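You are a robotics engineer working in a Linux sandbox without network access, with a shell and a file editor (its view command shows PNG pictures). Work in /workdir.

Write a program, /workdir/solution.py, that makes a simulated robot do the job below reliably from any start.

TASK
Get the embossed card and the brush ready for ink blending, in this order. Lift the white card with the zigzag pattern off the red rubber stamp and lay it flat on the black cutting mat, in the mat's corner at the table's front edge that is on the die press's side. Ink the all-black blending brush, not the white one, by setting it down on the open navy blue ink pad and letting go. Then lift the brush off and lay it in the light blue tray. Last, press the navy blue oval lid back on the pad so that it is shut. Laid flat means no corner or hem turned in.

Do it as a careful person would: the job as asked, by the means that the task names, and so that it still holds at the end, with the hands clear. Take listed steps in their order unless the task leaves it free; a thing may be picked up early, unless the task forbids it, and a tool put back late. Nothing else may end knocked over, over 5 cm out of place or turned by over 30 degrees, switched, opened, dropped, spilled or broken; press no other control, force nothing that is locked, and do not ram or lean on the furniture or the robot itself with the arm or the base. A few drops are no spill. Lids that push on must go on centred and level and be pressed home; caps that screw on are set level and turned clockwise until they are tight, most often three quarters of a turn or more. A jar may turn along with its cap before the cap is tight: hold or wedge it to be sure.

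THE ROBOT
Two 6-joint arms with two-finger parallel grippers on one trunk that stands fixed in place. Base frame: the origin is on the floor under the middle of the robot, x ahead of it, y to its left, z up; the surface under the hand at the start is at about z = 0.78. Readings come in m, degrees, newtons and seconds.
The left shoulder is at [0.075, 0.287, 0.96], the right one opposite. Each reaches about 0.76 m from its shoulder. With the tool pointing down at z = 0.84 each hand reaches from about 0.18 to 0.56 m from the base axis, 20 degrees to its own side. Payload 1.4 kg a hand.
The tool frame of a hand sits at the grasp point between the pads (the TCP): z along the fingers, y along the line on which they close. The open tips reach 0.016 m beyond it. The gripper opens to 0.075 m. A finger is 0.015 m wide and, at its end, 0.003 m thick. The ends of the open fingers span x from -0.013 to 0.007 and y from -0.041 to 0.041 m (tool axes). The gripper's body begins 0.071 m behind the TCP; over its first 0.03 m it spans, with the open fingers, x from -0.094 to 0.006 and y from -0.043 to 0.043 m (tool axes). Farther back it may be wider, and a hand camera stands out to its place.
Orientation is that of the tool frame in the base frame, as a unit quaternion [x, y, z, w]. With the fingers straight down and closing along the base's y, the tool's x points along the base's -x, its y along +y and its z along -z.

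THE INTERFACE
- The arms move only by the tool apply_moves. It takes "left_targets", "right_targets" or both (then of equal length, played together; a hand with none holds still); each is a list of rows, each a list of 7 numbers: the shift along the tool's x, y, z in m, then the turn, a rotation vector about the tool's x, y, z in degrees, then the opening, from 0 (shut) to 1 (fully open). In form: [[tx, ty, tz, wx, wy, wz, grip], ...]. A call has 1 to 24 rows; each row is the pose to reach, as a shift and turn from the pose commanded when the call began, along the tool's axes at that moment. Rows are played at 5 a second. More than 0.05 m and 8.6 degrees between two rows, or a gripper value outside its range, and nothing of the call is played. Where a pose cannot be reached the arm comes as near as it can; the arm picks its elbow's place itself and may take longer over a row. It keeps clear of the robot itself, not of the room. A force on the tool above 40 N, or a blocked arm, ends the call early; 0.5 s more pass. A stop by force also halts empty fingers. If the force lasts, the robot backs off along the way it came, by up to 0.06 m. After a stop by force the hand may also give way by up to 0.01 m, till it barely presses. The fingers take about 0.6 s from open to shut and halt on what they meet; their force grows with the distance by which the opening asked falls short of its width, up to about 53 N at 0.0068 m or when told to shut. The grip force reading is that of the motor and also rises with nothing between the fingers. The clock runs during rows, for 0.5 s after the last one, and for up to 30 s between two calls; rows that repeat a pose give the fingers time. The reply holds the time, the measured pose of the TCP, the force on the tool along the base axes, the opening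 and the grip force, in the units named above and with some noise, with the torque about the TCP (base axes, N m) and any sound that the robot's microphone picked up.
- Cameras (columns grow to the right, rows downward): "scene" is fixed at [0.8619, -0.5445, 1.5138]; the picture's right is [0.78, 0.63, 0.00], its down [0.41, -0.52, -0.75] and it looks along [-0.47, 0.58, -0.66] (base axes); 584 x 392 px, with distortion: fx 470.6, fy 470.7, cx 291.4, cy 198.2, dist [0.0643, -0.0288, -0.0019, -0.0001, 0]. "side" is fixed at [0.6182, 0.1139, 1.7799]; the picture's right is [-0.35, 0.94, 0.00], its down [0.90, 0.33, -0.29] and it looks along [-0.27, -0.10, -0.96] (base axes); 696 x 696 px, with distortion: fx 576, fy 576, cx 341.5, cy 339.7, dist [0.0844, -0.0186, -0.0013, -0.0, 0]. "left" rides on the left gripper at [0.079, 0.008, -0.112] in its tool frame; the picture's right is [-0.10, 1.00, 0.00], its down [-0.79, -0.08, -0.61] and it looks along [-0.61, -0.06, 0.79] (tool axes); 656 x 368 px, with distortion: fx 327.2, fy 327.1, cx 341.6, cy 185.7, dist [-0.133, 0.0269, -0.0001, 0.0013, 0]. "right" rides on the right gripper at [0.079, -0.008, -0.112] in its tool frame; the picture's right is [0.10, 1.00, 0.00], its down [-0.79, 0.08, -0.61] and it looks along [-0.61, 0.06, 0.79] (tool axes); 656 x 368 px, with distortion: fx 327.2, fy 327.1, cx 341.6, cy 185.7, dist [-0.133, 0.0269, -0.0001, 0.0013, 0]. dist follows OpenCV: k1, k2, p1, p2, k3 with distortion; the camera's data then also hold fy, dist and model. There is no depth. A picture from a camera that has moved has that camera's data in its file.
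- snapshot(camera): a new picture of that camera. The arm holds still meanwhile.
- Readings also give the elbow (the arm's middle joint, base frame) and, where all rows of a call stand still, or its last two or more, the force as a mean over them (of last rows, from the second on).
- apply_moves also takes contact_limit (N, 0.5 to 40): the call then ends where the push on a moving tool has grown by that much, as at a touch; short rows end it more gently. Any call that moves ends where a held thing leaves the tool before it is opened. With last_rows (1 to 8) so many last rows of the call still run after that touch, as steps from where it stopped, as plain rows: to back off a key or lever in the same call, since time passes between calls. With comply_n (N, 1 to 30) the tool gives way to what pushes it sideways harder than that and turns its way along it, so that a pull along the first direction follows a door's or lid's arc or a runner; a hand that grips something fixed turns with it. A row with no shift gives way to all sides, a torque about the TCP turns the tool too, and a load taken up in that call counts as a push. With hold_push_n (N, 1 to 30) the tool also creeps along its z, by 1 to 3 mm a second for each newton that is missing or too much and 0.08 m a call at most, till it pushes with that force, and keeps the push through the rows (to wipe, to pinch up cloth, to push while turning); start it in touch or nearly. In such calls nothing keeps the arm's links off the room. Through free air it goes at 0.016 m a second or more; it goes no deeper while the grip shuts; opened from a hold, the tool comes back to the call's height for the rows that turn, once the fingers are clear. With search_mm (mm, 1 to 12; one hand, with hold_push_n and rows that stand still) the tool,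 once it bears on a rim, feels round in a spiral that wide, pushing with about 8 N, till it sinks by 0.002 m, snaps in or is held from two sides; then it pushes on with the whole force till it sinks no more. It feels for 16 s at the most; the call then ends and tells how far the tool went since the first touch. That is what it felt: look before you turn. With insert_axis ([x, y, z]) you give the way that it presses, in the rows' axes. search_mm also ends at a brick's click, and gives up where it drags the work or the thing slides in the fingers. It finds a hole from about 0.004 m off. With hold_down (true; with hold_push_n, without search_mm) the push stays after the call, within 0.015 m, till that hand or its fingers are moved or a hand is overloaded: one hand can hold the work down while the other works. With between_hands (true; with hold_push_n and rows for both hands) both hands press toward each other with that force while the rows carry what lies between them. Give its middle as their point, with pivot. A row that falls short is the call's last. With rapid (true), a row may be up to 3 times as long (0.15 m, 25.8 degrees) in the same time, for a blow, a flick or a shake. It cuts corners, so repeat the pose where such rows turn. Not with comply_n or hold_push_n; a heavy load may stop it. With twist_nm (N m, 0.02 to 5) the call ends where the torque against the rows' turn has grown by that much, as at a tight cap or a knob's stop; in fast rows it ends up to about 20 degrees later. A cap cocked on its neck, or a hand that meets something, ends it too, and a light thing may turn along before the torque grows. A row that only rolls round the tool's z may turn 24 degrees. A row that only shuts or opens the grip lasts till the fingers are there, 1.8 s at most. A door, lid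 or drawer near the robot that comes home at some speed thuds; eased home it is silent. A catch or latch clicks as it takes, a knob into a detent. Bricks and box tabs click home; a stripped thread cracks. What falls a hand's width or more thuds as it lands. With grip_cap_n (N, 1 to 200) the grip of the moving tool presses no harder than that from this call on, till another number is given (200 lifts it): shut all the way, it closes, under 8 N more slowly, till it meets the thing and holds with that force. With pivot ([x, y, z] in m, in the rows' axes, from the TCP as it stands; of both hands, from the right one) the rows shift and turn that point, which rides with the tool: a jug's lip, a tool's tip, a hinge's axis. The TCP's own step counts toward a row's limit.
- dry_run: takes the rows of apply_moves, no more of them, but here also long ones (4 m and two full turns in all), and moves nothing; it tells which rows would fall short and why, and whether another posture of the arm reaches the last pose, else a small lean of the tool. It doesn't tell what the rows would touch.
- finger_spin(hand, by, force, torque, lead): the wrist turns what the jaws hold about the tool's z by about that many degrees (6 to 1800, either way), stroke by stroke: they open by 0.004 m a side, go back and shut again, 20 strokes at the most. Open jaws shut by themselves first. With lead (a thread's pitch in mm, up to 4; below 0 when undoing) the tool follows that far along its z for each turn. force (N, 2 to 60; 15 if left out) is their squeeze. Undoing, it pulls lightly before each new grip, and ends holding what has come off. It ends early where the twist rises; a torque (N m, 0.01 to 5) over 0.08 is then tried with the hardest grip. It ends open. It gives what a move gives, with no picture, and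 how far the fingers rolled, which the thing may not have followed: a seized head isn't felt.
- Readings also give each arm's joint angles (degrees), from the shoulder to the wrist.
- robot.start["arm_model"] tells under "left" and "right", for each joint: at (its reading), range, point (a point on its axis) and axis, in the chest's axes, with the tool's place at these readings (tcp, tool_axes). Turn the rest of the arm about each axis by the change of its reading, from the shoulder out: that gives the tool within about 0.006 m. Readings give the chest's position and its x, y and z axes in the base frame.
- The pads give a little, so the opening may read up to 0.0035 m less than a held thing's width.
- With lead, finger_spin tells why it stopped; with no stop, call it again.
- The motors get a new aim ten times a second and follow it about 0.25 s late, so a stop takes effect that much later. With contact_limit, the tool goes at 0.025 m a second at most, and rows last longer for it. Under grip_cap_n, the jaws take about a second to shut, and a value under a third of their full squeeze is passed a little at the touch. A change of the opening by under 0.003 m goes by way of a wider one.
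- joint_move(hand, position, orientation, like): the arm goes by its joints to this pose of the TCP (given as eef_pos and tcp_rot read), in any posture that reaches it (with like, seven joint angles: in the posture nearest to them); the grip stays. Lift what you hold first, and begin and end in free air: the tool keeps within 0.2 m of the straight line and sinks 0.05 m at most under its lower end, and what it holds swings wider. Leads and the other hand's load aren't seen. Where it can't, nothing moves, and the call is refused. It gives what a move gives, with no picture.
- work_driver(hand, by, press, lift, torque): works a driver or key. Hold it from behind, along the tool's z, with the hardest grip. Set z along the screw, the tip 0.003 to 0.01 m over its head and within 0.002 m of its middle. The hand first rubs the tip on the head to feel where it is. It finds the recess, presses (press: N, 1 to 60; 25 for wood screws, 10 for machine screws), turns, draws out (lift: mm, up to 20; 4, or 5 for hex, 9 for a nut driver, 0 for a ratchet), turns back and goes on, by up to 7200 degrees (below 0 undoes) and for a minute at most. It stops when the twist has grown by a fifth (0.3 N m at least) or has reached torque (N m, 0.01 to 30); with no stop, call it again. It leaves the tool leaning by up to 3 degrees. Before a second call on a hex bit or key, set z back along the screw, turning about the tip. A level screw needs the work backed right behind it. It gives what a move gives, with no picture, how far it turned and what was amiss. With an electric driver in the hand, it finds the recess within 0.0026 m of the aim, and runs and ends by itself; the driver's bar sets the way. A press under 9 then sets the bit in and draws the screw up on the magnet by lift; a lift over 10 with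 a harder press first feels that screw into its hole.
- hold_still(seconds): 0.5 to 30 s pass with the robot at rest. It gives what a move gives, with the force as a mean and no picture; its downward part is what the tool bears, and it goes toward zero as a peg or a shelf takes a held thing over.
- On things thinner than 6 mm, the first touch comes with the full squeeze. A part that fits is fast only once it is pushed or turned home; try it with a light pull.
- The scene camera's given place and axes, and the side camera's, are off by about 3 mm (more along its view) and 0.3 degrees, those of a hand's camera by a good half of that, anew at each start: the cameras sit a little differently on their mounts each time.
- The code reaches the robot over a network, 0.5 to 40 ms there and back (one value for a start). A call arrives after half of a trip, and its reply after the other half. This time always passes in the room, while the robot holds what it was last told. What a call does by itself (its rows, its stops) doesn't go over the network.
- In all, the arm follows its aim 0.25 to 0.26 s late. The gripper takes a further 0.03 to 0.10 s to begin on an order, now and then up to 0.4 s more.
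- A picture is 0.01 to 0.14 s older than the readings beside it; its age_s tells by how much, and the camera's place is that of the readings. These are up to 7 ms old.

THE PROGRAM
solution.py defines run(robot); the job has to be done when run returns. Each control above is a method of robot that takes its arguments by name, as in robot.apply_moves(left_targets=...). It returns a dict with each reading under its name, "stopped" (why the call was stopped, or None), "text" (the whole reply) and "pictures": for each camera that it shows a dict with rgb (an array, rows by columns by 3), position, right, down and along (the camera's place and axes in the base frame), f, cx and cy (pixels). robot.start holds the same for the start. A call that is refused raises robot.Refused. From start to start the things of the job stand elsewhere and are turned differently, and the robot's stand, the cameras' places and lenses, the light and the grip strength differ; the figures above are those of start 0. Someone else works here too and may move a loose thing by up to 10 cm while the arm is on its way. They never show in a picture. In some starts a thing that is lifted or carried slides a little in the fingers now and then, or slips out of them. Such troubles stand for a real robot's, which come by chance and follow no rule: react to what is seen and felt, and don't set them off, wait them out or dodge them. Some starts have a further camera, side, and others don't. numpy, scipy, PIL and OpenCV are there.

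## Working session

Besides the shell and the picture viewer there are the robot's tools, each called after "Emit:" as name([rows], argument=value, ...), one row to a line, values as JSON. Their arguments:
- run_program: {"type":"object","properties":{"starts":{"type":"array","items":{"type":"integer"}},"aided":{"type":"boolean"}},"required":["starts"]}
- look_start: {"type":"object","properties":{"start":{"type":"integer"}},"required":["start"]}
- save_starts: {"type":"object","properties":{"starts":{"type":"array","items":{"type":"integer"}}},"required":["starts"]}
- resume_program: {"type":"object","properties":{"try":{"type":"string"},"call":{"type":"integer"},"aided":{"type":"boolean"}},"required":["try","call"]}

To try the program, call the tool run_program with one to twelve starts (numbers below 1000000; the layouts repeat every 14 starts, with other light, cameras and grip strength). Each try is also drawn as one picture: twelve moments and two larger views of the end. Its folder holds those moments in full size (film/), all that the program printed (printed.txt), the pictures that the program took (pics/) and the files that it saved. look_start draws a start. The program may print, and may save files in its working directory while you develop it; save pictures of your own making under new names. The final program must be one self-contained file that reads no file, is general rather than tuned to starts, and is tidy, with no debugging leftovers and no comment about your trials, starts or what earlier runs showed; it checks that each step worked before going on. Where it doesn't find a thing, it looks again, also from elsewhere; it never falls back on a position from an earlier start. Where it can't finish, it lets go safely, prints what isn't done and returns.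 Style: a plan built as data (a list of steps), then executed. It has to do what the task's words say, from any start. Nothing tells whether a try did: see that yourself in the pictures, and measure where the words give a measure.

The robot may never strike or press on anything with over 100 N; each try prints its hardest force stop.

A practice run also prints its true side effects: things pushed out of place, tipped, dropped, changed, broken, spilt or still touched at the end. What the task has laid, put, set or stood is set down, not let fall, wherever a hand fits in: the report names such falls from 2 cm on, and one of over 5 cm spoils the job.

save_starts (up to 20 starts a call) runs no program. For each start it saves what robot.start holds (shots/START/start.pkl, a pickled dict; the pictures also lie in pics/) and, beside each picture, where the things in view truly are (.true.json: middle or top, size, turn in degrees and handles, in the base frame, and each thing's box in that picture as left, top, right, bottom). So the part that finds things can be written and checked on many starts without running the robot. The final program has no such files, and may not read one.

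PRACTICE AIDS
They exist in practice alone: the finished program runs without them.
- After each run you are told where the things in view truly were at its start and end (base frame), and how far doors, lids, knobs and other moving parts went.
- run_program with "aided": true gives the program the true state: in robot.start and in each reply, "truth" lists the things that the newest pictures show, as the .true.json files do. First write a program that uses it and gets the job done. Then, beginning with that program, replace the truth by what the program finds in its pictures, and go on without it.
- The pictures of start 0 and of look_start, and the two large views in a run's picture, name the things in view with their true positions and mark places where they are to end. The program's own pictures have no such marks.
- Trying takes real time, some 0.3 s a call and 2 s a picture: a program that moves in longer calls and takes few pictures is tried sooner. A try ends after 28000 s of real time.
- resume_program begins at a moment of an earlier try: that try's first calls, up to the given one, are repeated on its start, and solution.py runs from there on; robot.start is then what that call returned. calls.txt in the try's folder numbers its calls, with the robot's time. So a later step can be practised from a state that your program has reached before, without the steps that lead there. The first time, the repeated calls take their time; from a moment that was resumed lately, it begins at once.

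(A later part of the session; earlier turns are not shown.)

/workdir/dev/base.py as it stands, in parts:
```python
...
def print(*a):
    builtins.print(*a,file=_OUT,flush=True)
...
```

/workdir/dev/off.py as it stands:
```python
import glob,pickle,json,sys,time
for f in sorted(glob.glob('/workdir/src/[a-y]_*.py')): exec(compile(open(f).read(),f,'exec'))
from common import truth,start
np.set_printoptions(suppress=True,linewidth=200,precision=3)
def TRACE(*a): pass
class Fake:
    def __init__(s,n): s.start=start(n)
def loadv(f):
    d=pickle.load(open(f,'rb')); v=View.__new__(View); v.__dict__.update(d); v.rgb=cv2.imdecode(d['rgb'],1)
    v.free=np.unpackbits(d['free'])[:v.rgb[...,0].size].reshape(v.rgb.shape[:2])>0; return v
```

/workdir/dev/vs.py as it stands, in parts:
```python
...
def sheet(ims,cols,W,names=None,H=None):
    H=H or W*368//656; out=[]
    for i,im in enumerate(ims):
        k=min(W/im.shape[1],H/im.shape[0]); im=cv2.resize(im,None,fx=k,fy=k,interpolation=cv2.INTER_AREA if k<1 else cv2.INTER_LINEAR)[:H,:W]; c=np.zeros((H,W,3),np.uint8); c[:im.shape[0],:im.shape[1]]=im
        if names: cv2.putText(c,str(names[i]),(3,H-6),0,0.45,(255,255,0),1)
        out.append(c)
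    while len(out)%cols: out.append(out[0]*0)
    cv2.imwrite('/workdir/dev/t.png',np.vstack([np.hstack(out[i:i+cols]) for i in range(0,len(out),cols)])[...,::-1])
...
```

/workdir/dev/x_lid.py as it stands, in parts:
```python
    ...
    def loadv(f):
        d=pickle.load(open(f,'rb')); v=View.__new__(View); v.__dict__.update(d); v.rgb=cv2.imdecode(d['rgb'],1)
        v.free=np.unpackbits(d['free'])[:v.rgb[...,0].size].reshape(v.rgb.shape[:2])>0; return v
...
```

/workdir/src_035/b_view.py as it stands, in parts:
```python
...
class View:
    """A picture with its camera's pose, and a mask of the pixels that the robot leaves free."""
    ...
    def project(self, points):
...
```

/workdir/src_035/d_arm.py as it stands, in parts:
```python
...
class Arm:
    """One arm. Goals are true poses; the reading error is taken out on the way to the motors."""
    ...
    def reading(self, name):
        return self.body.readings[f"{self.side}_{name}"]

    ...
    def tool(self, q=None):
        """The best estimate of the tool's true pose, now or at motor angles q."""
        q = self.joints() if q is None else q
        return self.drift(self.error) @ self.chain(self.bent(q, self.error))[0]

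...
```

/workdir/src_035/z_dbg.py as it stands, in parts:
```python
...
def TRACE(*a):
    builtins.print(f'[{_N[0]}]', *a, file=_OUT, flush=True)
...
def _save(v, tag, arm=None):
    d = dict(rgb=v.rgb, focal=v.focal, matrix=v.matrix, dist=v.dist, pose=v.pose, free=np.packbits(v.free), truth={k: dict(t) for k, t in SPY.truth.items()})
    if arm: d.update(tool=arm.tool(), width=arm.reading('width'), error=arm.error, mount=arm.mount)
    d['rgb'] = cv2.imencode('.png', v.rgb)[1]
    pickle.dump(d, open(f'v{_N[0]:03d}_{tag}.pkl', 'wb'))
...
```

View /workdir/dev/t.png

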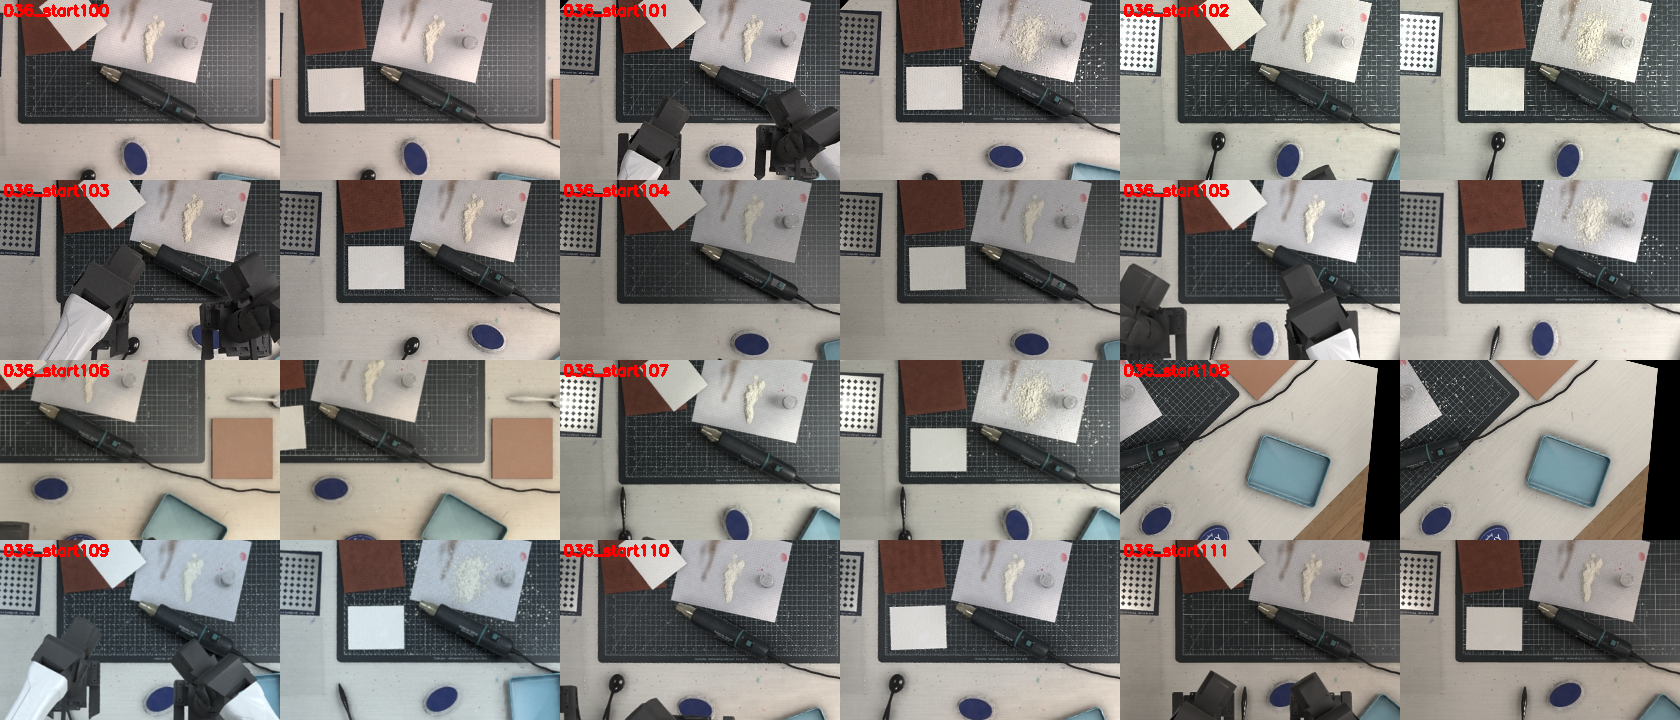

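```bash
cd /workdir && cat build.sh final.sh && cat src/z_dbg.py && cat src/d_arm.py
```

```text
#!/bin/bash
# usage: build.sh runfile  (debug build)
cd /workdir/src; cat [a-y]_*.py $([ -n "$1" ] && echo ../dev/$1) z_dbg.py > ../solution.py; python -m py_compile ../solution.py
#!/bin/bash
cd /workdir/src; cat [a-h]_*.py | grep -v 'TRACE(' | python -c "import sys; print(sys.stdin.read().rstrip())" > ../${1:-solution.py}; python -m py_compile ../${1:-solution.py}


import pickle, builtins
np.set_printoptions(suppress=True, linewidth=200, precision=4)
_OUT = open('out.txt', 'w')
_N = [0]
def TRACE(*a):
    builtins.print(f'[{_N[0]}]', *a, file=_OUT, flush=True)
class _Spy:
    def __init__(s, r): s._r = r; s.start = r.start; s.Refused = r.Refused; s.truth = {}; s._t(r.start)
    def _t(s, r):
        for t in r.get('truth', []):
            if t['name'] == 'ink pad lid' and abs(t['size'][0] - 0.098) > 0.003: continue
            if t['name'] in ('blending brush', 'ink pad', 'ink pad lid') and np.hypot(*t['centre'][:2]) > 0.66: continue
            if t['name'] == 'powder tray' and 'top' in t: continue
            s.truth.setdefault(t['name'], {}).update(t)
    def __getattr__(s, n):
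        f = getattr(s._r, n)
        def g(**k):
            r = f(**k); _N[0] += 1; s._t(r)
            if n != 'snapshot':
                x = [l for l in r['text'].split('\n') if not l.startswith(('time_s', 'left_', 'right_', 'chest', 'left joints', 'right joints'))]
                if x: TRACE('REPLY', r.get('time_s'), x)
            return r
        return g
def ERR(th, T, arm=None):
    if arm and SPY.truth: arm.look()
    t = SPY.truth.get({BRUSH: 'blending brush', PAD: 'ink pad', LID: 'ink pad lid', TRAY: 'powder tray', CARD: 'zigzag card', MAT: 'cutting mat', STAMP: 'rubber background stamp'}[th])
    s = f'at {T[:3, 3].round(3)} {yaw_of(T) / DEG:.0f}'
    if not t: return s
    if th is CARD:
        c = np.array(t['own_corners']); e = c[3] - c[0] + c[2] - c[1]; G = flat(*c.mean(0) - [0, 0, 0.001], np.arctan2(e[1], e[0])); x = f'z {c[:, 2]}'
    else:
        G = flat(*t['centre'], t['yaw'] * DEG + (th is MAT) * np.pi / 2); T = T @ shift(z=t['size'][2] / 2 - 0.001 * (th is BRUSH)); x = f"tilt {np.arccos(min(1, T[2, 2])) / DEG:.0f}/{t['tilt']}"
    return f'{s} ERR {((T - G)[:3, 3] * 1000).round(1)} {wrap(yaw_of(T) - yaw_of(G), th.period) / DEG:.1f} {x}'
def _save(v, tag, arm=None):
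    d = dict(rgb=v.rgb, focal=v.focal, matrix=v.matrix, dist=v.dist, pose=v.pose, free=np.packbits(v.free), truth={k: dict(t) for k, t in SPY.truth.items()})
    if arm: d.update(tool=arm.tool(), width=arm.reading('width'), error=arm.error, mount=arm.mount)
    d['rgb'] = cv2.imencode('.png', v.rgb)[1]
    pickle.dump(d, open(f'v{_N[0]:03d}_{tag}.pkl', 'wb'))
_look = Arm.look
def _l(self, *a, **k):
    n = len(self.sightings); before = self.tool()
    v = _look(self, *a, **k); _save(v, self.side, self)
    d = difference(self.tool(), before)
    TRACE('look', self.side, self.tool()[:3, 3].round(4), *(('grid', (d[:3] * 1000).round(1), (d[3:] / DEG).round(2), 'off', (self.error[OFFSET] / DEG).round(1), 'mnt', (self.error[MOUNT] * 1000).round(1)) if len(self.sightings) > n else ()))
    return v
Arm.look = _l
_ov = Body.overview
def _o(self):
    vs = _ov(self)
    for v, n in zip(vs, self.cameras): _save(v, n)
    return vs
Body.overview = _o
_run = run
def run(robot):
    global SPY
    SPY = _Spy(robot)
    try:
        _run(SPY)
    except Exception:
        import traceback; TRACE(traceback.format_exc()); raise
# ---------------------------------------------------------------------------- arms

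JOINTS = [0, 1, 3, 4, 5, 6]                             # the listed joints that really turn
LINK_MASSES = np.array([1.2, 0.9, 0.45, 0.4, 0.6])      # rough, for the sag under gravity
USUAL_SAG = np.array([0, 0.06, 0.06, 0.5, 0.3, 0.1]) * DEG
FRICTION_LAG = np.array([0.33, 0.7, 0.3, 0.18, 0.27, 0.27]) * DEG
FREE_PLAY = 0.16 * DEG      # either way, of the first joint; weight takes up that of the others

# The unknowns of an arm's reading error, and how large each is expected to be.
OFFSET, SAG, DRIFT, MOUNT, GRID = (slice(0, 6), slice(6, 12), slice(12, 15), slice(15, 18),
                                   slice(18, 21))
ERROR_SIZE = np.r_[np.array([0.4, 0.6, 0.6, 4, 4, 4]) * DEG,
                   np.array([0.01, 0.05, 0.1, 0.2, 0.3, 0.2]) * DEG,
                   [0.003] * 3, [0.0015] * 3, 0.02, 0.02, 0.5 * DEG]


def hand_solids(opening):
    """The gripper as convex solids in the tool frame: body, finger carriages and fingers."""
    half = opening / 2
    solids = [box((-0.094, 0.006), (-0.046, 0.046), (-0.062, -0.09))]
    for s in (-1, 1):
        solids.append(box((-0.08, 0.005), (-s * 0.04, s * (half + 0.022)), (-0.056, -0.07)))
        solids.append(np.vstack([box((-0.005, 0.005), (s * half, s * (half + 0.003)), (TIP,)),
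                                 box((-0.075, 0.005), (s * half, s * (half + 0.023)),
                                     (-0.048, -0.07))]))
    return solids


@lru_cache
def hand_points(opening):
    """Points all over the gripper and its camera, in the tool frame."""
    solids = hand_solids(opening) + [box((0.06, 0.11), (-0.025, 0.025), (-0.14, -0.099))]
    return np.vstack([np.linspace(a, b, 7) for solid in solids for a, b in combinations(solid, 2)])


def slanted(heading, slope, roll):
    """Tool axes with the fingers pointing along a heading and this far below the level."""
    return rot_z(heading) @ rot([0, slope - np.pi / 2, 0]) @ DOWN @ rot_z(roll)


class Arm:
    """One arm. Goals are true poses; the reading error is taken out on the way to the motors."""

    def __init__(self, body, side):
        self.body, self.side = body, side
        start = body.robot.start
        model = start["arm_model"][side]
        chest = pose(np.array(start["chest axes"]).T, start["chest position"])
        axes = np.array(model["axis"])[JOINTS] @ chest[:3, :3].T
        self.axes = axes / np.linalg.norm(axes, axis=1, keepdims=True)
        self.pivots = apply(chest, np.array(model["point"])[JOINTS])
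        self.home = np.array(model["at"])[JOINTS] * DEG
        self.limits = np.array(model["range"])[JOINTS].T * DEG + [[3 * DEG], [-3 * DEG]]
        self.limits[0, 2] = 24 * DEG        # keeps the elbow bent
        tool_axes = Rotation.from_matrix(np.array(model["tool_axes"]).T).as_matrix()
        self.home_tool = chest @ pose(tool_axes, model["tcp"])
        self.shoulder = self.pivots[0]
        self.outward = np.sign(self.shoulder[1])
        self.mount = None
        self.error = np.zeros(len(ERROR_SIZE))
        self.sightings = []
        self.command = self.read_pose()
        self.swivel = self.motors()[0]      # the first joint's angle, which trails its motor's
        self.lead = np.zeros(6)
        self.stopped = False
        self.barred = []                    # commands that the robot could not follow
        self.opening = self.reading("width")
        self.taken_at = None                # where it took what it holds, and with which opening

    # ---- kinematics

    def chain(self, q):
        """The tool's pose, the joints' axes and a point on each axis at joint angles q."""
        T, axes, pivots = np.eye(4), [], []
        for axis, pivot, angle in zip(self.axes, self.pivots, q - self.home):
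            axes.append(T[:3, :3] @ axis)
            pivots.append(apply(T, pivot))
            turn = rot(axis * angle)
            T = T @ pose(turn, pivot - turn @ pivot)
        return T @ self.home_tool, np.array(axes), np.array(pivots)

    def bent(self, q, error):
        """The angles that the joints truly have when the motors read q."""
        tool, axes, pivots = self.chain(q)
        centres = np.vstack([(pivots[1:5] + pivots[2:6]) / 2, apply(tool, [-0.035, 0, -0.09])])
        borne = np.triu(np.ones((6, 5)), -1) * LINK_MASSES
        moment = borne @ centres - borne.sum(1, keepdims=True) * pivots
        torque = 9.81 * (axes[:, 1] * moment[:, 0] - axes[:, 0] * moment[:, 1])
        return q + error[OFFSET] + (USUAL_SAG + error[SAG]) * torque

    def drift(self, error):
        """The shift that keeps the fingertips within millimetres of their first reading."""
        astray = self.chain(self.bent(self.home, error))[0][:3, 3] - self.home_tool[:3, 3]
        return shift(*(error[DRIFT] - astray))

    def solve(self, goal, q=None):
        """The motor angles that bring the tool truly to a pose, or None if it is out of reach."""
        goal = inverse(self.drift(self.error)) @ goal
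        if q is None:
            heading = self.heading(goal[:3, 3])
            q = np.array([heading * self.axes[0, 2], 0.6, 1.5, 0.8, np.pi / 2, 0])
            tool, axes, _ = self.chain(q)
            q[5] = difference(goal, tool)[3:] @ axes[5]
        sizes = [np.inf] * 4
        for _ in range(25):
            tool, axes, pivots = self.chain(self.bent(q, self.error))
            miss = difference(goal, tool) * [1, 1, 1, 0.2, 0.2, 0.2]
            sizes.append(np.linalg.norm(miss))
            if sizes[-1] < 5e-5:
                return q
            if sizes[-1] > 0.9 * sizes[-4]:
                break
            slope = np.vstack([np.cross(axes, tool[:3, 3] - pivots).T, 0.2 * axes.T])
            step = np.linalg.solve(slope.T @ slope + 1e-5 * np.eye(6), slope.T @ miss)
            q = np.clip(q + step * min(1, 0.5 / np.abs(step).max()), *self.limits)
        return None

    def reaches(self, *goals, margin=0.0, opening=FULL_OPENING):
        """Whether it can take all these poses, clear of the robot and of its joints' limits."""
        return all(q is not None and self.is_clear(q, margin, opening)
                   for q in map(self.solve, goals))

    def is_clear(self, q, margin, opening):
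        command = self.chain(q)[0]
        hand = apply(command, hand_points(opening)).T
        room = 0.025 + 0.15 * margin
        gaps = (np.abs(difference(command, T)) / np.repeat([0.02, 7 * DEG], 3) for T in self.barred)
        return ((np.abs(q - self.limits) >= margin * np.array([1, 1, 3, 1, 1, 1])).all()
                and ((hand[0] > STAND_FRONT + room) | (hand[2] > STAND_TOP)).all()
                and self.distance(hand).min() > 0.03 + room
                and all(gap.max() > 1 for gap in gaps))

    def heading(self, point):
        return np.arctan2(point[1] - self.shoulder[1], point[0] - self.shoulder[0])

    def distance(self, point):
        return np.hypot(point[1] - self.shoulder[1], point[0] - self.shoulder[0])

    # ---- readings

    def reading(self, name):
        return self.body.readings[f"{self.side}_{name}"]

    def read_pose(self):
        turn = Rotation.from_quat(self.reading("tcp_rot")).as_matrix()
        return pose(turn, self.reading("eef_pos"))

    def motors(self):
        """The motor angles, sharpened with the finer reading of the tool's place."""
        q = np.array(self.reading("joint angles"))[JOINTS] * DEG
        tool, axes, pivots = self.chain(q)
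        slope = np.cross(axes, tool[:3, 3] - pivots).T
        return q + np.linalg.pinv(slope, 0.02) @ (self.reading("eef_pos") - tool[:3, 3])

    def joints(self):
        """The motor angles less the free play."""
        q = self.motors()
        self.swivel = np.clip(self.swivel, q[0] - FREE_PLAY, q[0] + FREE_PLAY)
        return np.r_[self.swivel, q[1:]]

    def tool(self, q=None):
        """The best estimate of the tool's true pose, now or at motor angles q."""
        q = self.joints() if q is None else q
        return self.drift(self.error) @ self.chain(self.bent(q, self.error))[0]

    def balls(self):
        """The arm as a chain of (centre, radius) balls."""
        tool, _, p = self.chain(self.bent(self.joints(), self.error))
        hand = apply(tool, [[-0.044, 0, -0.08], [-0.044, -0.03, -0.06], [-0.044, 0.03, -0.06],
                            [-0.03, -0.04, -0.04], [0, -0.04, 0], [-0.03, 0.04, -0.04],
                            [0, 0.04, 0], [-0.03, 0, -0.13], [0.085, 0, -0.12], [0, 0, 0]])
        links = [(p[0] - [0, 0, 0.05], p[1], 0.07), (p[1], p[2], 0.065), (p[2], p[3], 0.075),
                 (p[3], p[4], 0.06), (p[3], hand[0], 0.055), (hand[1], hand[2], 0.06),
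                 (hand[3], hand[4], 0.025), (hand[5], hand[6], 0.025), (hand[7], hand[8], 0.025),
                 (hand[0], hand[9], 0.025)]
        return [(centre, radius) for a, b, radius in links for centre in np.linspace(a, b, 10)]

    # ---- seeing

    def look(self, mat=None):
        """A picture from the hand; if it shows the mat's grid, the error model learns from it."""
        view = View(self.body.robot.snapshot(camera=self.side)["pictures"][self.side])
        if self.mount is None:
            self.mount = inverse(self.chain(self.motors())[0]) @ view.pose
        view.pose = self.tool() @ self.camera()
        view.hide([apply(self.tool(), s) for s in hand_solids(self.reading("width"))],
                  self.body.other(self).balls(), margin=5)
        sighting = None if mat is None else locate_on_grid(view, mat)
        if sighting:
            self.learn(self.joints(), mat, *sighting)
            view.pose = self.tool() @ self.camera()
        return view

    def camera(self):
        """The camera's pose in the tool frame."""
        return shift(*self.error[MOUNT]) @ self.mount

    def learn(self, q, mat, camera, covariance):
        """Refit the reading error to all sightings of the grid so far."""
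        play = np.diag(np.r_[0.0008, 0.0008, 0.0005, [0.15 * DEG] * 3] ** 2)
        self.sightings.append((q, camera, np.linalg.inv(np.linalg.cholesky(covariance + play))))

        def misses(error):
            to_grid = flat(*error[GRID][:2], 0, error[GRID][2]) @ inverse(mat) @ self.drift(error)
            mount = shift(*error[MOUNT]) @ self.mount
            return np.array([
                difference(to_grid @ self.chain(self.bent(angles, error))[0] @ mount, seen)
                for angles, seen, _ in self.sightings])

        def residuals(error, squares):
            miss = misses(error)
            miss[:, :2] = 0 if squares is None else miss[:, :2] - squares
            scaled = np.concatenate([s[2] @ m for s, m in zip(self.sightings, miss)])
            return np.r_[scaled / (1 + (scaled / 3) ** 2) ** 0.25, error / ERROR_SIZE]

        refit = partial(least_squares, residuals, x_scale=ERROR_SIZE)
        error = self.error.copy()
        if len(self.sightings) <= 3:
            error = refit(error, args=(None,), max_nfev=12).x
            phase = np.angle(np.exp(2j * np.pi * misses(error)[:, :2] / GRID_PITCH).sum(0))
            error[GRID][:2] -= phase * GRID_PITCH / (2 * np.pi)
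        squares = np.round(misses(error)[:, :2] / GRID_PITCH) * GRID_PITCH
        self.error = refit(error, args=(squares,), max_nfev=8).x

    # ---- moving

    def play(self, commands, **options):
        """Send poses, as the motors read them, with the present opening."""
        for first in range(0, len(commands), 24):
            part = commands[first:first + 24]
            steps = [inverse(self.command) @ T for T in part]
            grip = float(np.clip(self.opening / FULL_OPENING, 0, 1))
            rows = [[*S[:3, 3].tolist(), *(rotvec(S[:3, :3]) / DEG).tolist(), grip] for S in steps]
            reply = self.body.note(self.body.robot.apply_moves(**{f"{self.side}_targets": rows},
                                                               **options))
            self.command = part[-1]
            fell_short = "out of reach" in reply["text"]
            if fell_short:
                self.barred.append(self.command)
            if fell_short or reply["stopped"]:
                self.command, self.lead, self.stopped = self.read_pose(), np.zeros(6), True
                why = reply["stopped"] or "out of reach"
                raise StepFailed(f"the {self.side} arm did not get there ({why})")

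    def aim(self, goal):
        q = self.solve(goal, self.joints())
        q = self.solve(goal) if q is None else q
        if q is None:
            raise StepFailed(f"the {self.side} arm cannot reach {np.round(goal[:3, 3], 3)}")
        return q

    def line_to(self, command, pace, least=1):
        step = difference(command, self.command)
        count = max(least, np.linalg.norm(step[:3]) / pace, np.linalg.norm(step[3:]) / (4 * pace))
        count = int(np.ceil(count))
        return [between(self.command, command, (i + 1) / count) for i in range(count)]

    def move(self, *goals, pace=0.02):
        """Go in straight lines, without minding the few millimetres that friction leaves."""
        for goal in goals:
            self.lead = np.zeros(6)
            self.play(self.line_to(self.chain(self.aim(goal))[0], pace))

    def swing(self, goal, pace=0.03):
        """Go a long way joint by joint, changing height evenly."""
        start, end = self.joints(), self.aim(goal)
        path = [self.chain(q)[0] for q in np.linspace(start, end, 61)]
        for T, z in zip(path, np.linspace(path[0][2, 3], path[-1][2, 3], 61)):
            T[2, 3] = max(T[2, 3], z)
        commands, last = [], self.command
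        for T, following in zip(path, path[1:]):
            step = difference(following, last)
            if np.linalg.norm(step[:3]) > pace or np.linalg.norm(step[3:]) > 4 * pace:
                commands.append(T)
                last = T
        self.lead = np.zeros(6)
        commands += [path[-1]] * 2
        self.play(self.line_to(commands[0], 0.035) + commands[1:])

    def settle(self, goal, within=0.0007, tries=8):
        """Creep onto a pose: lead each joint by its friction, then trim away what is left."""
        target = self.aim(goal)
        way = np.clip((target - self.joints()) / (0.4 * DEG), -1, 1)
        self.lead = way * FRICTION_LAG + (1 - np.abs(way)) * self.lead
        command, trim = self.chain(target + self.lead)[0], np.zeros(3)
        most = 0.002 + 0.018 * self.distance(goal[:3, 3])
        sweep = np.cross(self.axes[0], goal[:3, 3] - self.shoulder)
        for _ in range(tries):
            self.play(self.line_to(shift(*trim) @ command, 0.005, least=2))
            miss = (goal - self.tool())[:3, 3]
            if np.hypot(*miss[:2]) < within and abs(miss[2]) < 1.4 * within:
                break
            way = np.clip(miss @ sweep / np.linalg.norm(sweep) / within, -1, 1) ** 3
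            slack = way * FREE_PLAY - abs(way) * (self.motors()[0] - self.swivel)
            trim = np.clip(trim + (miss + slack * sweep) * [0.65, 0.65, 1.0], -most, most)
        TRACE('  settle', _, goal[:3, 3].round(4), (miss * 1000).round(1), (trim * 1000).round(1), self.reading('contact_force'))
        return miss

    def grip(self, opening, **options):
        self.opening = opening
        self.play([self.command] * 3, **options)
        return self.reading("width")

    def above(self, goal):
        """A pose at travelling height over this one, drawn in as far as the reach demands."""
        inward = -rot_z(self.heading(goal[:3, 3]))[:, 0]
        lifted = [shift(*inward[:2] * by, max(0, TRAVEL_Z - goal[2, 3])) @ goal
                  for by in (0, 0.02, 0.04, 0.07, -0.03)]
        return next((T for T in lifted if self.solve(T) is not None), None)

    def rise(self):
        lacking = TRAVEL_Z - self.tool()[2, 3]
        if lacking > 0.015:
            goal = self.above(self.tool())
            if goal is None:
                self.play(self.line_to(shift(z=lacking) @ self.command, 0.02))
            else:
                self.move(goal)

    def travel(self, goal):
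        """Go to a pose with the empty hand, over everything on the table."""
        way = difference(goal, self.tool())
        if np.hypot(*way[:2]) > 0.02 or np.linalg.norm(way[3:]) > 15 * DEG:
            self.rise()
            overhead = self.above(goal)
            self.swing(goal if overhead is None else overhead)
            if overhead is None or np.allclose(overhead, goal):
                return
        self.move(goal)

    def park(self):
        """Draw the hand aside, out of the cameras' and the other arm's way."""
        turn = rot_z(self.outward * 55 * DEG)
        goal = pose(turn @ DOWN, np.r_[self.shoulder[:2], TABLE_Z + 0.19] + turn @ [0.2, 0, 0])
        if apart(goal, self.tool()) > 0.03:
            self.travel(goal)

    def release(self, opening):
        """Open the fingers and draw them back along their own length."""
        self.taken_at = None
        self.grip(opening)
        start = self.tool()
        for back in (0.012, 0.035):
            if self.solve(start @ shift(z=-back), self.joints()) is not None:
                self.settle(start @ shift(z=-back), tries=1)

    def put_back(self):
        """Set what is held down where it was taken; if the way there is barred, let go low down."""
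        place, opening = self.taken_at
        try:
            self.move(shift(z=place[2, 3] + 0.035 - self.tool()[2, 3]) @ self.tool())
            self.swing(shift(z=0.035) @ place, pace=0.015)
            self.settle(place, tries=3)
        finally:
            self.release(opening)

    def recover(self):
        """After a mishap: let go of what is held, get clear and take up a known command again."""
        if self.taken_at and self.grip(0) > 0.0003:
            self.put_back()
        elif self.tool()[2, 3] < TRAVEL_Z - 0.03:
            if self.opening == 0:
                self.grip(self.reading("width") + 0.012)
            self.play(self.line_to(self.read_pose() @ shift(z=-0.03), 0.01))
        self.taken_at = None
        self.rise()
        if self.stopped:
            here = self.read_pose()
            self.body.note(self.body.robot.joint_move(
                hand=self.side, position=self.reading("eef_pos"),
                orientation=self.reading("tcp_rot"), like=self.reading("joint angles")))
            self.command, self.stopped = here, False


class Body:
    """The robot: its newest readings, its two arms and its fixed cameras."""

    def __init__(self, robot):
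        self.robot = robot
        self.readings = dict(robot.start)
        self.heard_snap = False
        self.arms = [Arm(self, "left"), Arm(self, "right")]
        self.cameras = [name for name in ("side", "scene") if name in robot.start["pictures"]]

    def note(self, reply):
        self.readings.update(reply)
        sounds = " ".join(line for line in reply["text"].splitlines() if line.startswith("heard"))
        self.heard_snap |= "snap" in sounds or "click" in sounds
        return reply

    def other(self, arm):
        return self.arms[arm is self.arms[0]]

    def nearest(self, T):
        return min(self.arms, key=lambda arm: arm.distance(T[:3, 3]))

    def overview(self):
        views = [View(self.robot.snapshot(camera=name)["pictures"][name]) for name in self.cameras]
        for view in views:
            view.hide(balls=[ball for arm in self.arms for ball in arm.balls()])
        return views
```

```bash
cd /workdir && cat src/h_plan.py && ls shots | head -30 && python - <<'EOF'
import json,glob
f=sorted(glob.glob('/workdir/shots/*4/pics/*side.true.json')+glob.glob('/workdir/shots/*4/*side.true.json'))[0]
print(f)
t=json.load(open(f))
t=t if isinstance(t,list) else t.get('things',t)
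for x in t: print(x['name'],x.get('centre'),x.get('size'),x.get('yaw'),x.get('foot_top_z'))
EOF
```

```text
# ---------------------------------------------------------------------------- the plan

@dataclass
class Step:
    """A piece of the job. Its action checks its own result and raises StepFailed if it is amiss."""
    aim: str
    action: Callable
    attempts: int


PLAN = [
    Step("find the cutting mat", find_mat, 2),
    Step("find the die press's side of the mat", find_press_side, 2),
    Step("lift the card off the stamp and lay it on the mat", move_card, 6),
    Step("have the card lie flat in the mat's corner", square_card, 4),
    Step("set the black brush down on the ink pad", ink_brush, 8),
    Step("lay the brush in the tray", put_brush_away, 8),
    Step("press the lid on the ink pad", shut_pad, 8),
    Step("see that the card still lies in the corner", square_card, 2),
]


def attempt(bench, aim, action, *arguments):
    """Run an action, and tell what went wrong if anything did. Gives whether it worked."""
    try:
        action(*arguments)
    except (StepFailed, bench.body.robot.Refused, np.linalg.LinAlgError, cv2.error) as trouble:
        print(f"Trying to {aim}: {trouble}")
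        TRACE('FAILED', trouble)
        return False
    return True


def on_both_arms(bench, action):
    for arm in bench.body.arms:
        for _ in range(2):
            if attempt(bench, f"get the {arm.side} hand clear", action, arm):
                break


def carry_out(bench, step):
    for _ in range(step.attempts):
        TRACE('STEP', step.aim, bench.body.readings['time_s'])
        if attempt(bench, step.aim, step.action, bench):
            return True
        on_both_arms(bench, Arm.recover)
    return False


def run(robot):
    bench = Bench(robot)
    left_to_do = list(PLAN)
    while left_to_do and carry_out(bench, left_to_do[0]):
        left_to_do.pop(0)
    on_both_arms(bench, Arm.park)
    print("Not done: " + "; ".join(step.aim for step in left_to_do) if left_to_do else "All done.")
0
1
10
11
12
13
14
15
16
17
18
19
2
28
3
33
36
38
4
46
5
6
7
8
9
/workdir/shots/14/pics/000_side.true.json
zigzag card [0.742, 0.069, 0.789] None None None
near left corner of the cutting mat None [0.18, 0.15] -90.0 None
blending brush [0.287, 0.129, 0.792] [0.153, 0.035, 0.026] 76.0 [0.779, 0.805]
ink pad [0.389, -0.036, 0.787] [0.102, 0.072, 0.014] -115.0 [0.78, 0.794]
powder tray None [0.17, 0.125] -98.0 None
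ink pad lid [0.26, -0.1, 0.786] [0.098, 0.068, 0.012] -90.0 [0.78, 0.792]
powder tray [0.257, -0.319, 0.791] [0.18, 0.135, 0.022] -98.0 [0.78, 0.802]
heat tool switch [0.517, -0.178, 0.838] None None None
clear press plate [0.485, 0.318, 0.781] [0.15, 0.19, 0.003] -88.0 [0.78, 0.783]
heat tool [0.546, -0.122, 0.808] [0.276, 0.052, 0.046] 62.0 [0.781, 0.836]
heat tool stand [0.543, -0.129, 0.793] None None None
card offcut [0.54, 0.448, 0.78] None None None
```

```bash
cd /workdir && cat > dev/r_powder.py <<'EOF'


PLAN = PLAN[:3]
_WATCH = [False]
_play = Arm.play
def _p(self, commands, **o):
    try:
        _play(self, commands, **o)
    finally:
        if _WATCH[0]:
            cam = self.body.cameras[0]
            v = View(self.body.robot.snapshot(camera=cam)["pictures"][cam]); _save(v, cam)
            TRACE('watch', self.tool()[:3, 3].round(4), self.reading('contact_force'), self.reading('width'))
Arm.play = _p
_scoop = scoop_card
def scoop_card(*a):
    _WATCH[0] = True
    _scoop(*a)
EOF
./build.sh r_powder.py
```

```text
(no output)
```

Emit:
run_program(starts=[101,102], aided=true)

```text
start 101: the program ran to its end; ended at 112 s after 118 calls; force stops 0; side effects: none; picture: runs/037_start101/film.png
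truly, at the start (base frame, m): zigzag card middle [0.742, 0.069, 0.789], its own corners [[0.654, 0.069, 0.789], [0.72, -0.016, 0.788], [0.831, 0.07, 0.789], [0.764, 0.155, 0.789]], 100% lying open; near left corner of the cutting mat top [0.555, 0.105, 0.782], turned -90.0 degrees; blending brush middle [0.289, 0.082, 0.792], turned 49.0 degrees; ink pad middle [0.385, -0.067, 0.787], turned -98.0 degrees; powder tray top [0.29, -0.309, 0.783], turned 79.0 degrees; ink pad lid middle [0.26, -0.1, 0.786], turned -90.0 degrees; heat tool switch middle [0.517, -0.178, 0.838], slid to 0.0 (shut 0.0, open 0.01); powder tray middle [0.29, -0.309, 0.791], turned 79.0 degrees; heat tool middle [0.546, -0.122, 0.808], turned 62.0 degrees; heat tool stand middle [0.543, -0.129, 0.793], turned to -0.0 degrees (shut 0.0, open 80.0); clear press plate middle [0.485, 0.318, 0.781], turned -88.0 degrees; opal powder jar middle [0.675, -0.218, 0.799], turned -152.0 degrees; card offcut middle [0.54, 0.448, 0.78], its own corners [[0.491, 0.448, 0.78], [0.497, 0.425, 0.78], [0.589, 0.448, 0.78], [0.583, 0.471, 0.78]], 100% lying open; graph paper middle [0.702, -0.128, 0.783], its own corners [[0.63, 0.024, 0.783], [0.574, -0.237, 0.783], [0.774, -0.28, 0.783], [0.83, -0.019, 0.783]], 100% lying open
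truly, at the end (base frame, m): zigzag card middle [0.563, 0.108, 0.783], its own corners [[0.511, 0.036, 0.784], [0.619, 0.039, 0.784], [0.614, 0.179, 0.783], [0.506, 0.176, 0.783]], 100% lying open; near left corner of the cutting mat top [0.556, 0.105, 0.782], turned -90.0 degrees; blending brush middle [0.289, 0.082, 0.792], turned 49.0 degrees; ink pad middle [0.385, -0.067, 0.787], turned -98.0 degrees; powder tray top [0.29, -0.309, 0.783], turned 79.0 degrees; powder tray middle [0.29, -0.309, 0.791], turned 79.0 degrees; heatproof tile middle [0.508, -0.505, 0.783], turned -90.0 degrees; clear press plate middle [0.485, 0.318, 0.781], turned -88.0 degrees; ink pad lid middle [0.26, -0.1, 0.786], turned -90.0 degrees; card offcut middle [0.54, 0.448, 0.78], its own corners [[0.491, 0.448, 0.78], [0.497, 0.425, 0.78], [0.589, 0.448, 0.78], [0.583, 0.471, 0.78]], 100% lying open; heat tool cord middle [0.495, -0.691, 0.785]
truly, parts that move: heat tool switch slides from 0 (shut) to 10 (open) mm: 0 at the start, 0 to 0 on the way, 0 at the end; heat tool stand turns from 0 (shut) to 80 (open) degrees: -0 at the start, -0 to -0 on the way, -0 at the end; press bed slides from 0 (shut) to 270 (open) mm: 0 at the start, 0 to 0 on the way, 0 at the end; die press crank turns from 0 (shut) to 1432 (open) degrees: 0 at the start, 0 to 0 on the way, 0 at the end
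All done.

start 102: the program ran to its end; ended at 100 s after 109 calls; force stops 0; side effects: none; picture: runs/037_start102/film.png
truly, at the start (base frame, m): zigzag card middle [0.742, 0.069, 0.789], its own corners [[0.654, 0.069, 0.789], [0.72, -0.016, 0.788], [0.831, 0.07, 0.789], [0.764, 0.155, 0.789]], 100% lying open; near left corner of the cutting mat top [0.555, 0.105, 0.782], turned -90.0 degrees; blending brush middle [0.377, 0.118, 0.792], turned -15.0 degrees; ink pad middle [0.379, -0.069, 0.787], turned -16.0 degrees; powder tray top [0.302, -0.375, 0.783], turned 159.0 degrees; ink pad lid middle [0.26, -0.1, 0.786], turned -90.0 degrees; heat tool switch middle [0.517, -0.178, 0.838], slid to 0.0 (shut 0.0, open 0.01); powder tray middle [0.302, -0.375, 0.791], turned 159.0 degrees; heat tool middle [0.546, -0.122, 0.808], turned 62.0 degrees; heat tool stand middle [0.543, -0.129, 0.793], turned to -0.0 degrees (shut 0.0, open 80.0); clear press plate middle [0.485, 0.318, 0.781], turned -88.0 degrees; opal powder jar middle [0.675, -0.218, 0.799], turned -152.0 degrees
truly, at the end (base frame, m): zigzag card middle [0.558, 0.112, 0.783], its own corners [[0.503, 0.043, 0.783], [0.611, 0.041, 0.783], [0.613, 0.181, 0.783], [0.505, 0.183, 0.783]], 100% lying open; near left corner of the cutting mat top [0.556, 0.105, 0.782], turned -90.0 degrees; blending brush middle [0.377, 0.118, 0.792], turned -15.0 degrees; ink pad middle [0.379, -0.069, 0.787], turned -16.0 degrees; powder tray top [0.302, -0.375, 0.783], turned 159.0 degrees; powder tray middle [0.302, -0.375, 0.791], turned 159.0 degrees; heatproof tile middle [0.508, -0.505, 0.783], turned -90.0 degrees; clear press plate middle [0.485, 0.318, 0.781], turned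 -88.0 degrees; ink pad lid middle [0.26, -0.1, 0.786], turned -90.0 degrees; card offcut middle [0.54, 0.448, 0.78], its own corners [[0.491, 0.448, 0.78], [0.497, 0.425, 0.78], [0.589, 0.448, 0.78], [0.583, 0.471, 0.78]], 100% lying open; heat tool cord middle [0.495, -0.691, 0.785]
truly, parts that move: heat tool switch slides from 0 (shut) to 10 (open) mm: 0 at the start, 0 to 0 on the way, 0 at the end; heat tool stand turns from 0 (shut) to 80 (open) degrees: -0 at the start, -0 to -0 on the way, -0 at the end; die press crank turns from 0 (shut) to 1432 (open) degrees: 0 at the start, 0 to 0 on the way, 0 at the end; press bed slides from 0 (shut) to 270 (open) mm: 0 at the start, 0 to 0 on the way, 0 at the end
All done.
```

```bash
cd /workdir && cat > dev/pw.py <<'EOF'
# pw.py RUN_startS : rectified crops of every watched view
from vs import *
run=sorted(glob.glob(f'/workdir/runs/{sys.argv[1]}*'))[0]
fs=sorted(glob.glob(run+'/v*_side.pkl')) or sorted(glob.glob(run+'/v*_scene.pkl'))
xs=np.linspace(0.86,0.48,190); ys=np.linspace(0.2,-0.3,250)
P=np.stack([*np.meshgrid(xs,ys,indexing='ij'),np.full((190,250),0.783)],-1)
ims=[];names=[]
for f in fs[int(sys.argv[2]):int(sys.argv[3])]:
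    v=loadv(f); m=v.project(P.reshape(-1,3)).reshape(190,250,2).astype(np.float32)
    ims.append(cv2.remap(v.rgb,m[...,0],m[...,1],cv2.INTER_LINEAR)); names.append(os.path.basename(f)[:4])
sheet(ims,6,250,names,H=190)
EOF
cd dev && python pw.py 037_start102 4 28; grep -v look ../runs/037_start102/out.txt | sed -n '/scoop plan \[0. 0. 0.\]\|scoop plan \[-0.  0.  0.\]/,$p' | cut -c1-150 | head -50
```

```text
[36] scoop plan [-0.  0.  0.] -90 1 0.0
[38] watch [0.6123 0.1108 0.8874] [4.5, -1.6, -1.9] 0.0306
[40] watch [0.6142 0.1105 0.8605] [1.5, -0.7, 3.6] 0.0306
[41]    fit card 0 0.61 0.57 at [0.695 0.077 0.787] 39 ERR [ 0.1 -2.2 -1.5] 0.8 z [0.789 0.789 0.789 0.789]
[43] watch [0.6148 0.1101 0.8143] [-1.9, 1.3, 4.4] 0.0306
[45] watch [0.6163 0.1094 0.8164] [-2.7, 0.7, 2.3] 0.0306
[45]   settle 1 [0.616  0.1084 0.817 ] [-0.3 -1.   0.6] [ 0.8 -1.1  2.7] [-2.7, 0.7, 2.3]
[47] watch [0.6177 0.1077 0.8045] [-4.4, 2.4, 4.1] 0.0303
[49] watch [0.6187 0.1073 0.8041] [-6.2, 2.7, 5.2] 0.0303
[51] watch [0.6198 0.1069 0.8042] [-3.6, 1.3, 2.9] 0.0303
[51]   settle 2 [0.6173 0.1068 0.801 ] [-2.6 -0.1 -3.2] [-2.9 -0.9 -9.9] [-3.6, 1.3, 2.9]
[53] watch [0.6217 0.1062 0.8053] [1.6, 0.1, -4.5] 0.0303
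[55] watch [0.6217 0.1049 0.8053] [1.3, 0.1, -1.5] 0.0303
[55]   settle 1 [0.6198 0.1037 0.8032] [-2.  -1.2 -2.1] [-2.5 -2.4 -4.2] [1.3, 0.1, -1.5]
[57] watch [0.624  0.1004 0.8046] [-4.2, 1.1, 3.1] 0.0303
[59] watch [0.6244 0.0997 0.8046] [-3.8, 2.2, 3.0] 0.0303
[59]   settle 1 [0.6237 0.0987 0.8032] [-0.7 -1.  -1.5] [-0.7 -1.7 -2.9] [-3.8, 2.2, 3.0]
[61] watch [0.6287 0.0954 0.8053] [-5.6, 2.1, 2.1] 0.0306
[63] watch [0.6287 0.0943 0.8046] [-3.6, 1.4, 3.8] 0.0303
[63]   settle 1 [0.6277 0.0938 0.8032] [-1.1 -0.5 -1.5] [-1.4 -1.4 -3.7] [-3.6, 1.4, 3.8]
[65] watch [0.633  0.0906 0.8047] [-3.6, 1.9, 2.0] 0.0306
[67] watch [0.6325 0.089  0.8047] [-3.2, 1.0, 3.4] 0.0303
[67]   settle 1 [0.6316 0.0888 0.8032] [-0.9 -0.1 -1.6] [-1.5 -1.2 -3.1] [-3.2, 1.0, 3.4]
[69] watch [0.6317 0.089  0.8007] [-1.0, 0.9, 2.7] 0.0048
[71] watch [0.6336 0.0875 0.8264] [-3.3, 1.5, -2.4] 0.0048
[71]   settle 0 [0.6341 0.0858 0.8305] [ 0.5 -1.7  4.1] [ 0.3 -1.1  4.1] [-3.3, 1.5, -2.4]
[72] loose at [0.695 0.077 0.787] 39 ERR [ -9.9   5.8 -16.2] -4.1 z [0.821 0.787 0.789 0.818]
[74] watch [0.6337 0.0874 0.8267] [-0.9, 0.0, 0.3] 0.0012
[75] card width 0.0012 at [0.695 0.077 0.787] 39 ERR [ -9.9   6.1 -17. ] -3.3 z [0.821 0.783 0.79  0.824]
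[77] watch [0.6284 0.0942 0.8507] [3.1, -1.6, -3.5] 0.0012
[77]   settle 0 [0.6278 0.0936 0.8532] [-0.6 -0.6  2.5] [0. 0. 0.] [3.1, -1.6, -3.5]
[78] lifted at [0.695 0.077 0.787] 39 ERR [ -2.2  -3.9 -33. ] -5.5 z [0.846 0.8   0.793 0.843]
[80] watch [0.5883 0.0883 0.8469] [0.7, -0.1, -1.0] 0.0012
[82] watch [0.5015 0.067  0.8476] [5.4, -1.8, -5.2] 0.0012
[83] over at [0.555 0.108 0.781] 90 ERR [ -6.3  -2.1 -35.4] -0.0 z [0.841 0.794 0.791 0.842]
[85] watch [0.4991 0.0678 0.8267] [-1.2, 1.0, 1.9] 0.0012
[87] watch [0.4997 0.0672 0.8274] [-0.5, 1.2, 2.3] 0.0012
[87]   settle 1 [0.5003 0.0657 0.8302] [ 0.6 -1.5  2.8] [ 0.8 -1.4  3.4] [-0.5, 1.2, 2.3]
[89] watch [0.4994 0.0669 0.8271] [-0.8, 1.1, -0.1] 0.0048
[91] watch [0.5017 0.0673 0.8175] [-0.5, 0.0, -2.6] 0.0048
[91]   settle 0 [0.5023 0.0656 0.8186] [ 0.6 -1.7  1.2] [0. 0. 0.] [-0.5, 0.0, -2.6]
[92] down at [0.555 0.108 0.781] 90 ERR [ -9.5  -3.8 -13.2] -1.0 z [0.809 0.783 0.783 0.804]
[94] watch [0.5016 0.0675 0.8178] [-0.4, -0.5, -2.6] 0.0117
[95] open at [0.555 0.108 0.781] 90 ERR [ -8.3  -3.8 -11.7] -0.8 z [0.806 0.783 0.783 0.801]
[97] watch [0.5033 0.066  0.8195] [1.0, -0.4, -1.8] 0.0258
[98] open at [0.555 0.108 0.781] 90 ERR [-7.  -2.8 -9.7] -1.0 z [0.802 0.783 0.783 0.797]
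[100] watch [0.5033 0.066  0.8196] [0.4, -1.5, -3.0] 0.0396
[102] watch [0.4933 0.0688 0.8248] [4.6, -1.8, -4.0] 0.0396
[102]   settle 0 [0.4935 0.0668 0.8265] [ 0.2 -2.1  1.7] [ 0.1 -1.3  1.7] [4.6, -1.8, -4.0]
[104] watch [0.4756 0.0694 0.8386] [3.3, -1.5, -3.4] 0.0396
```

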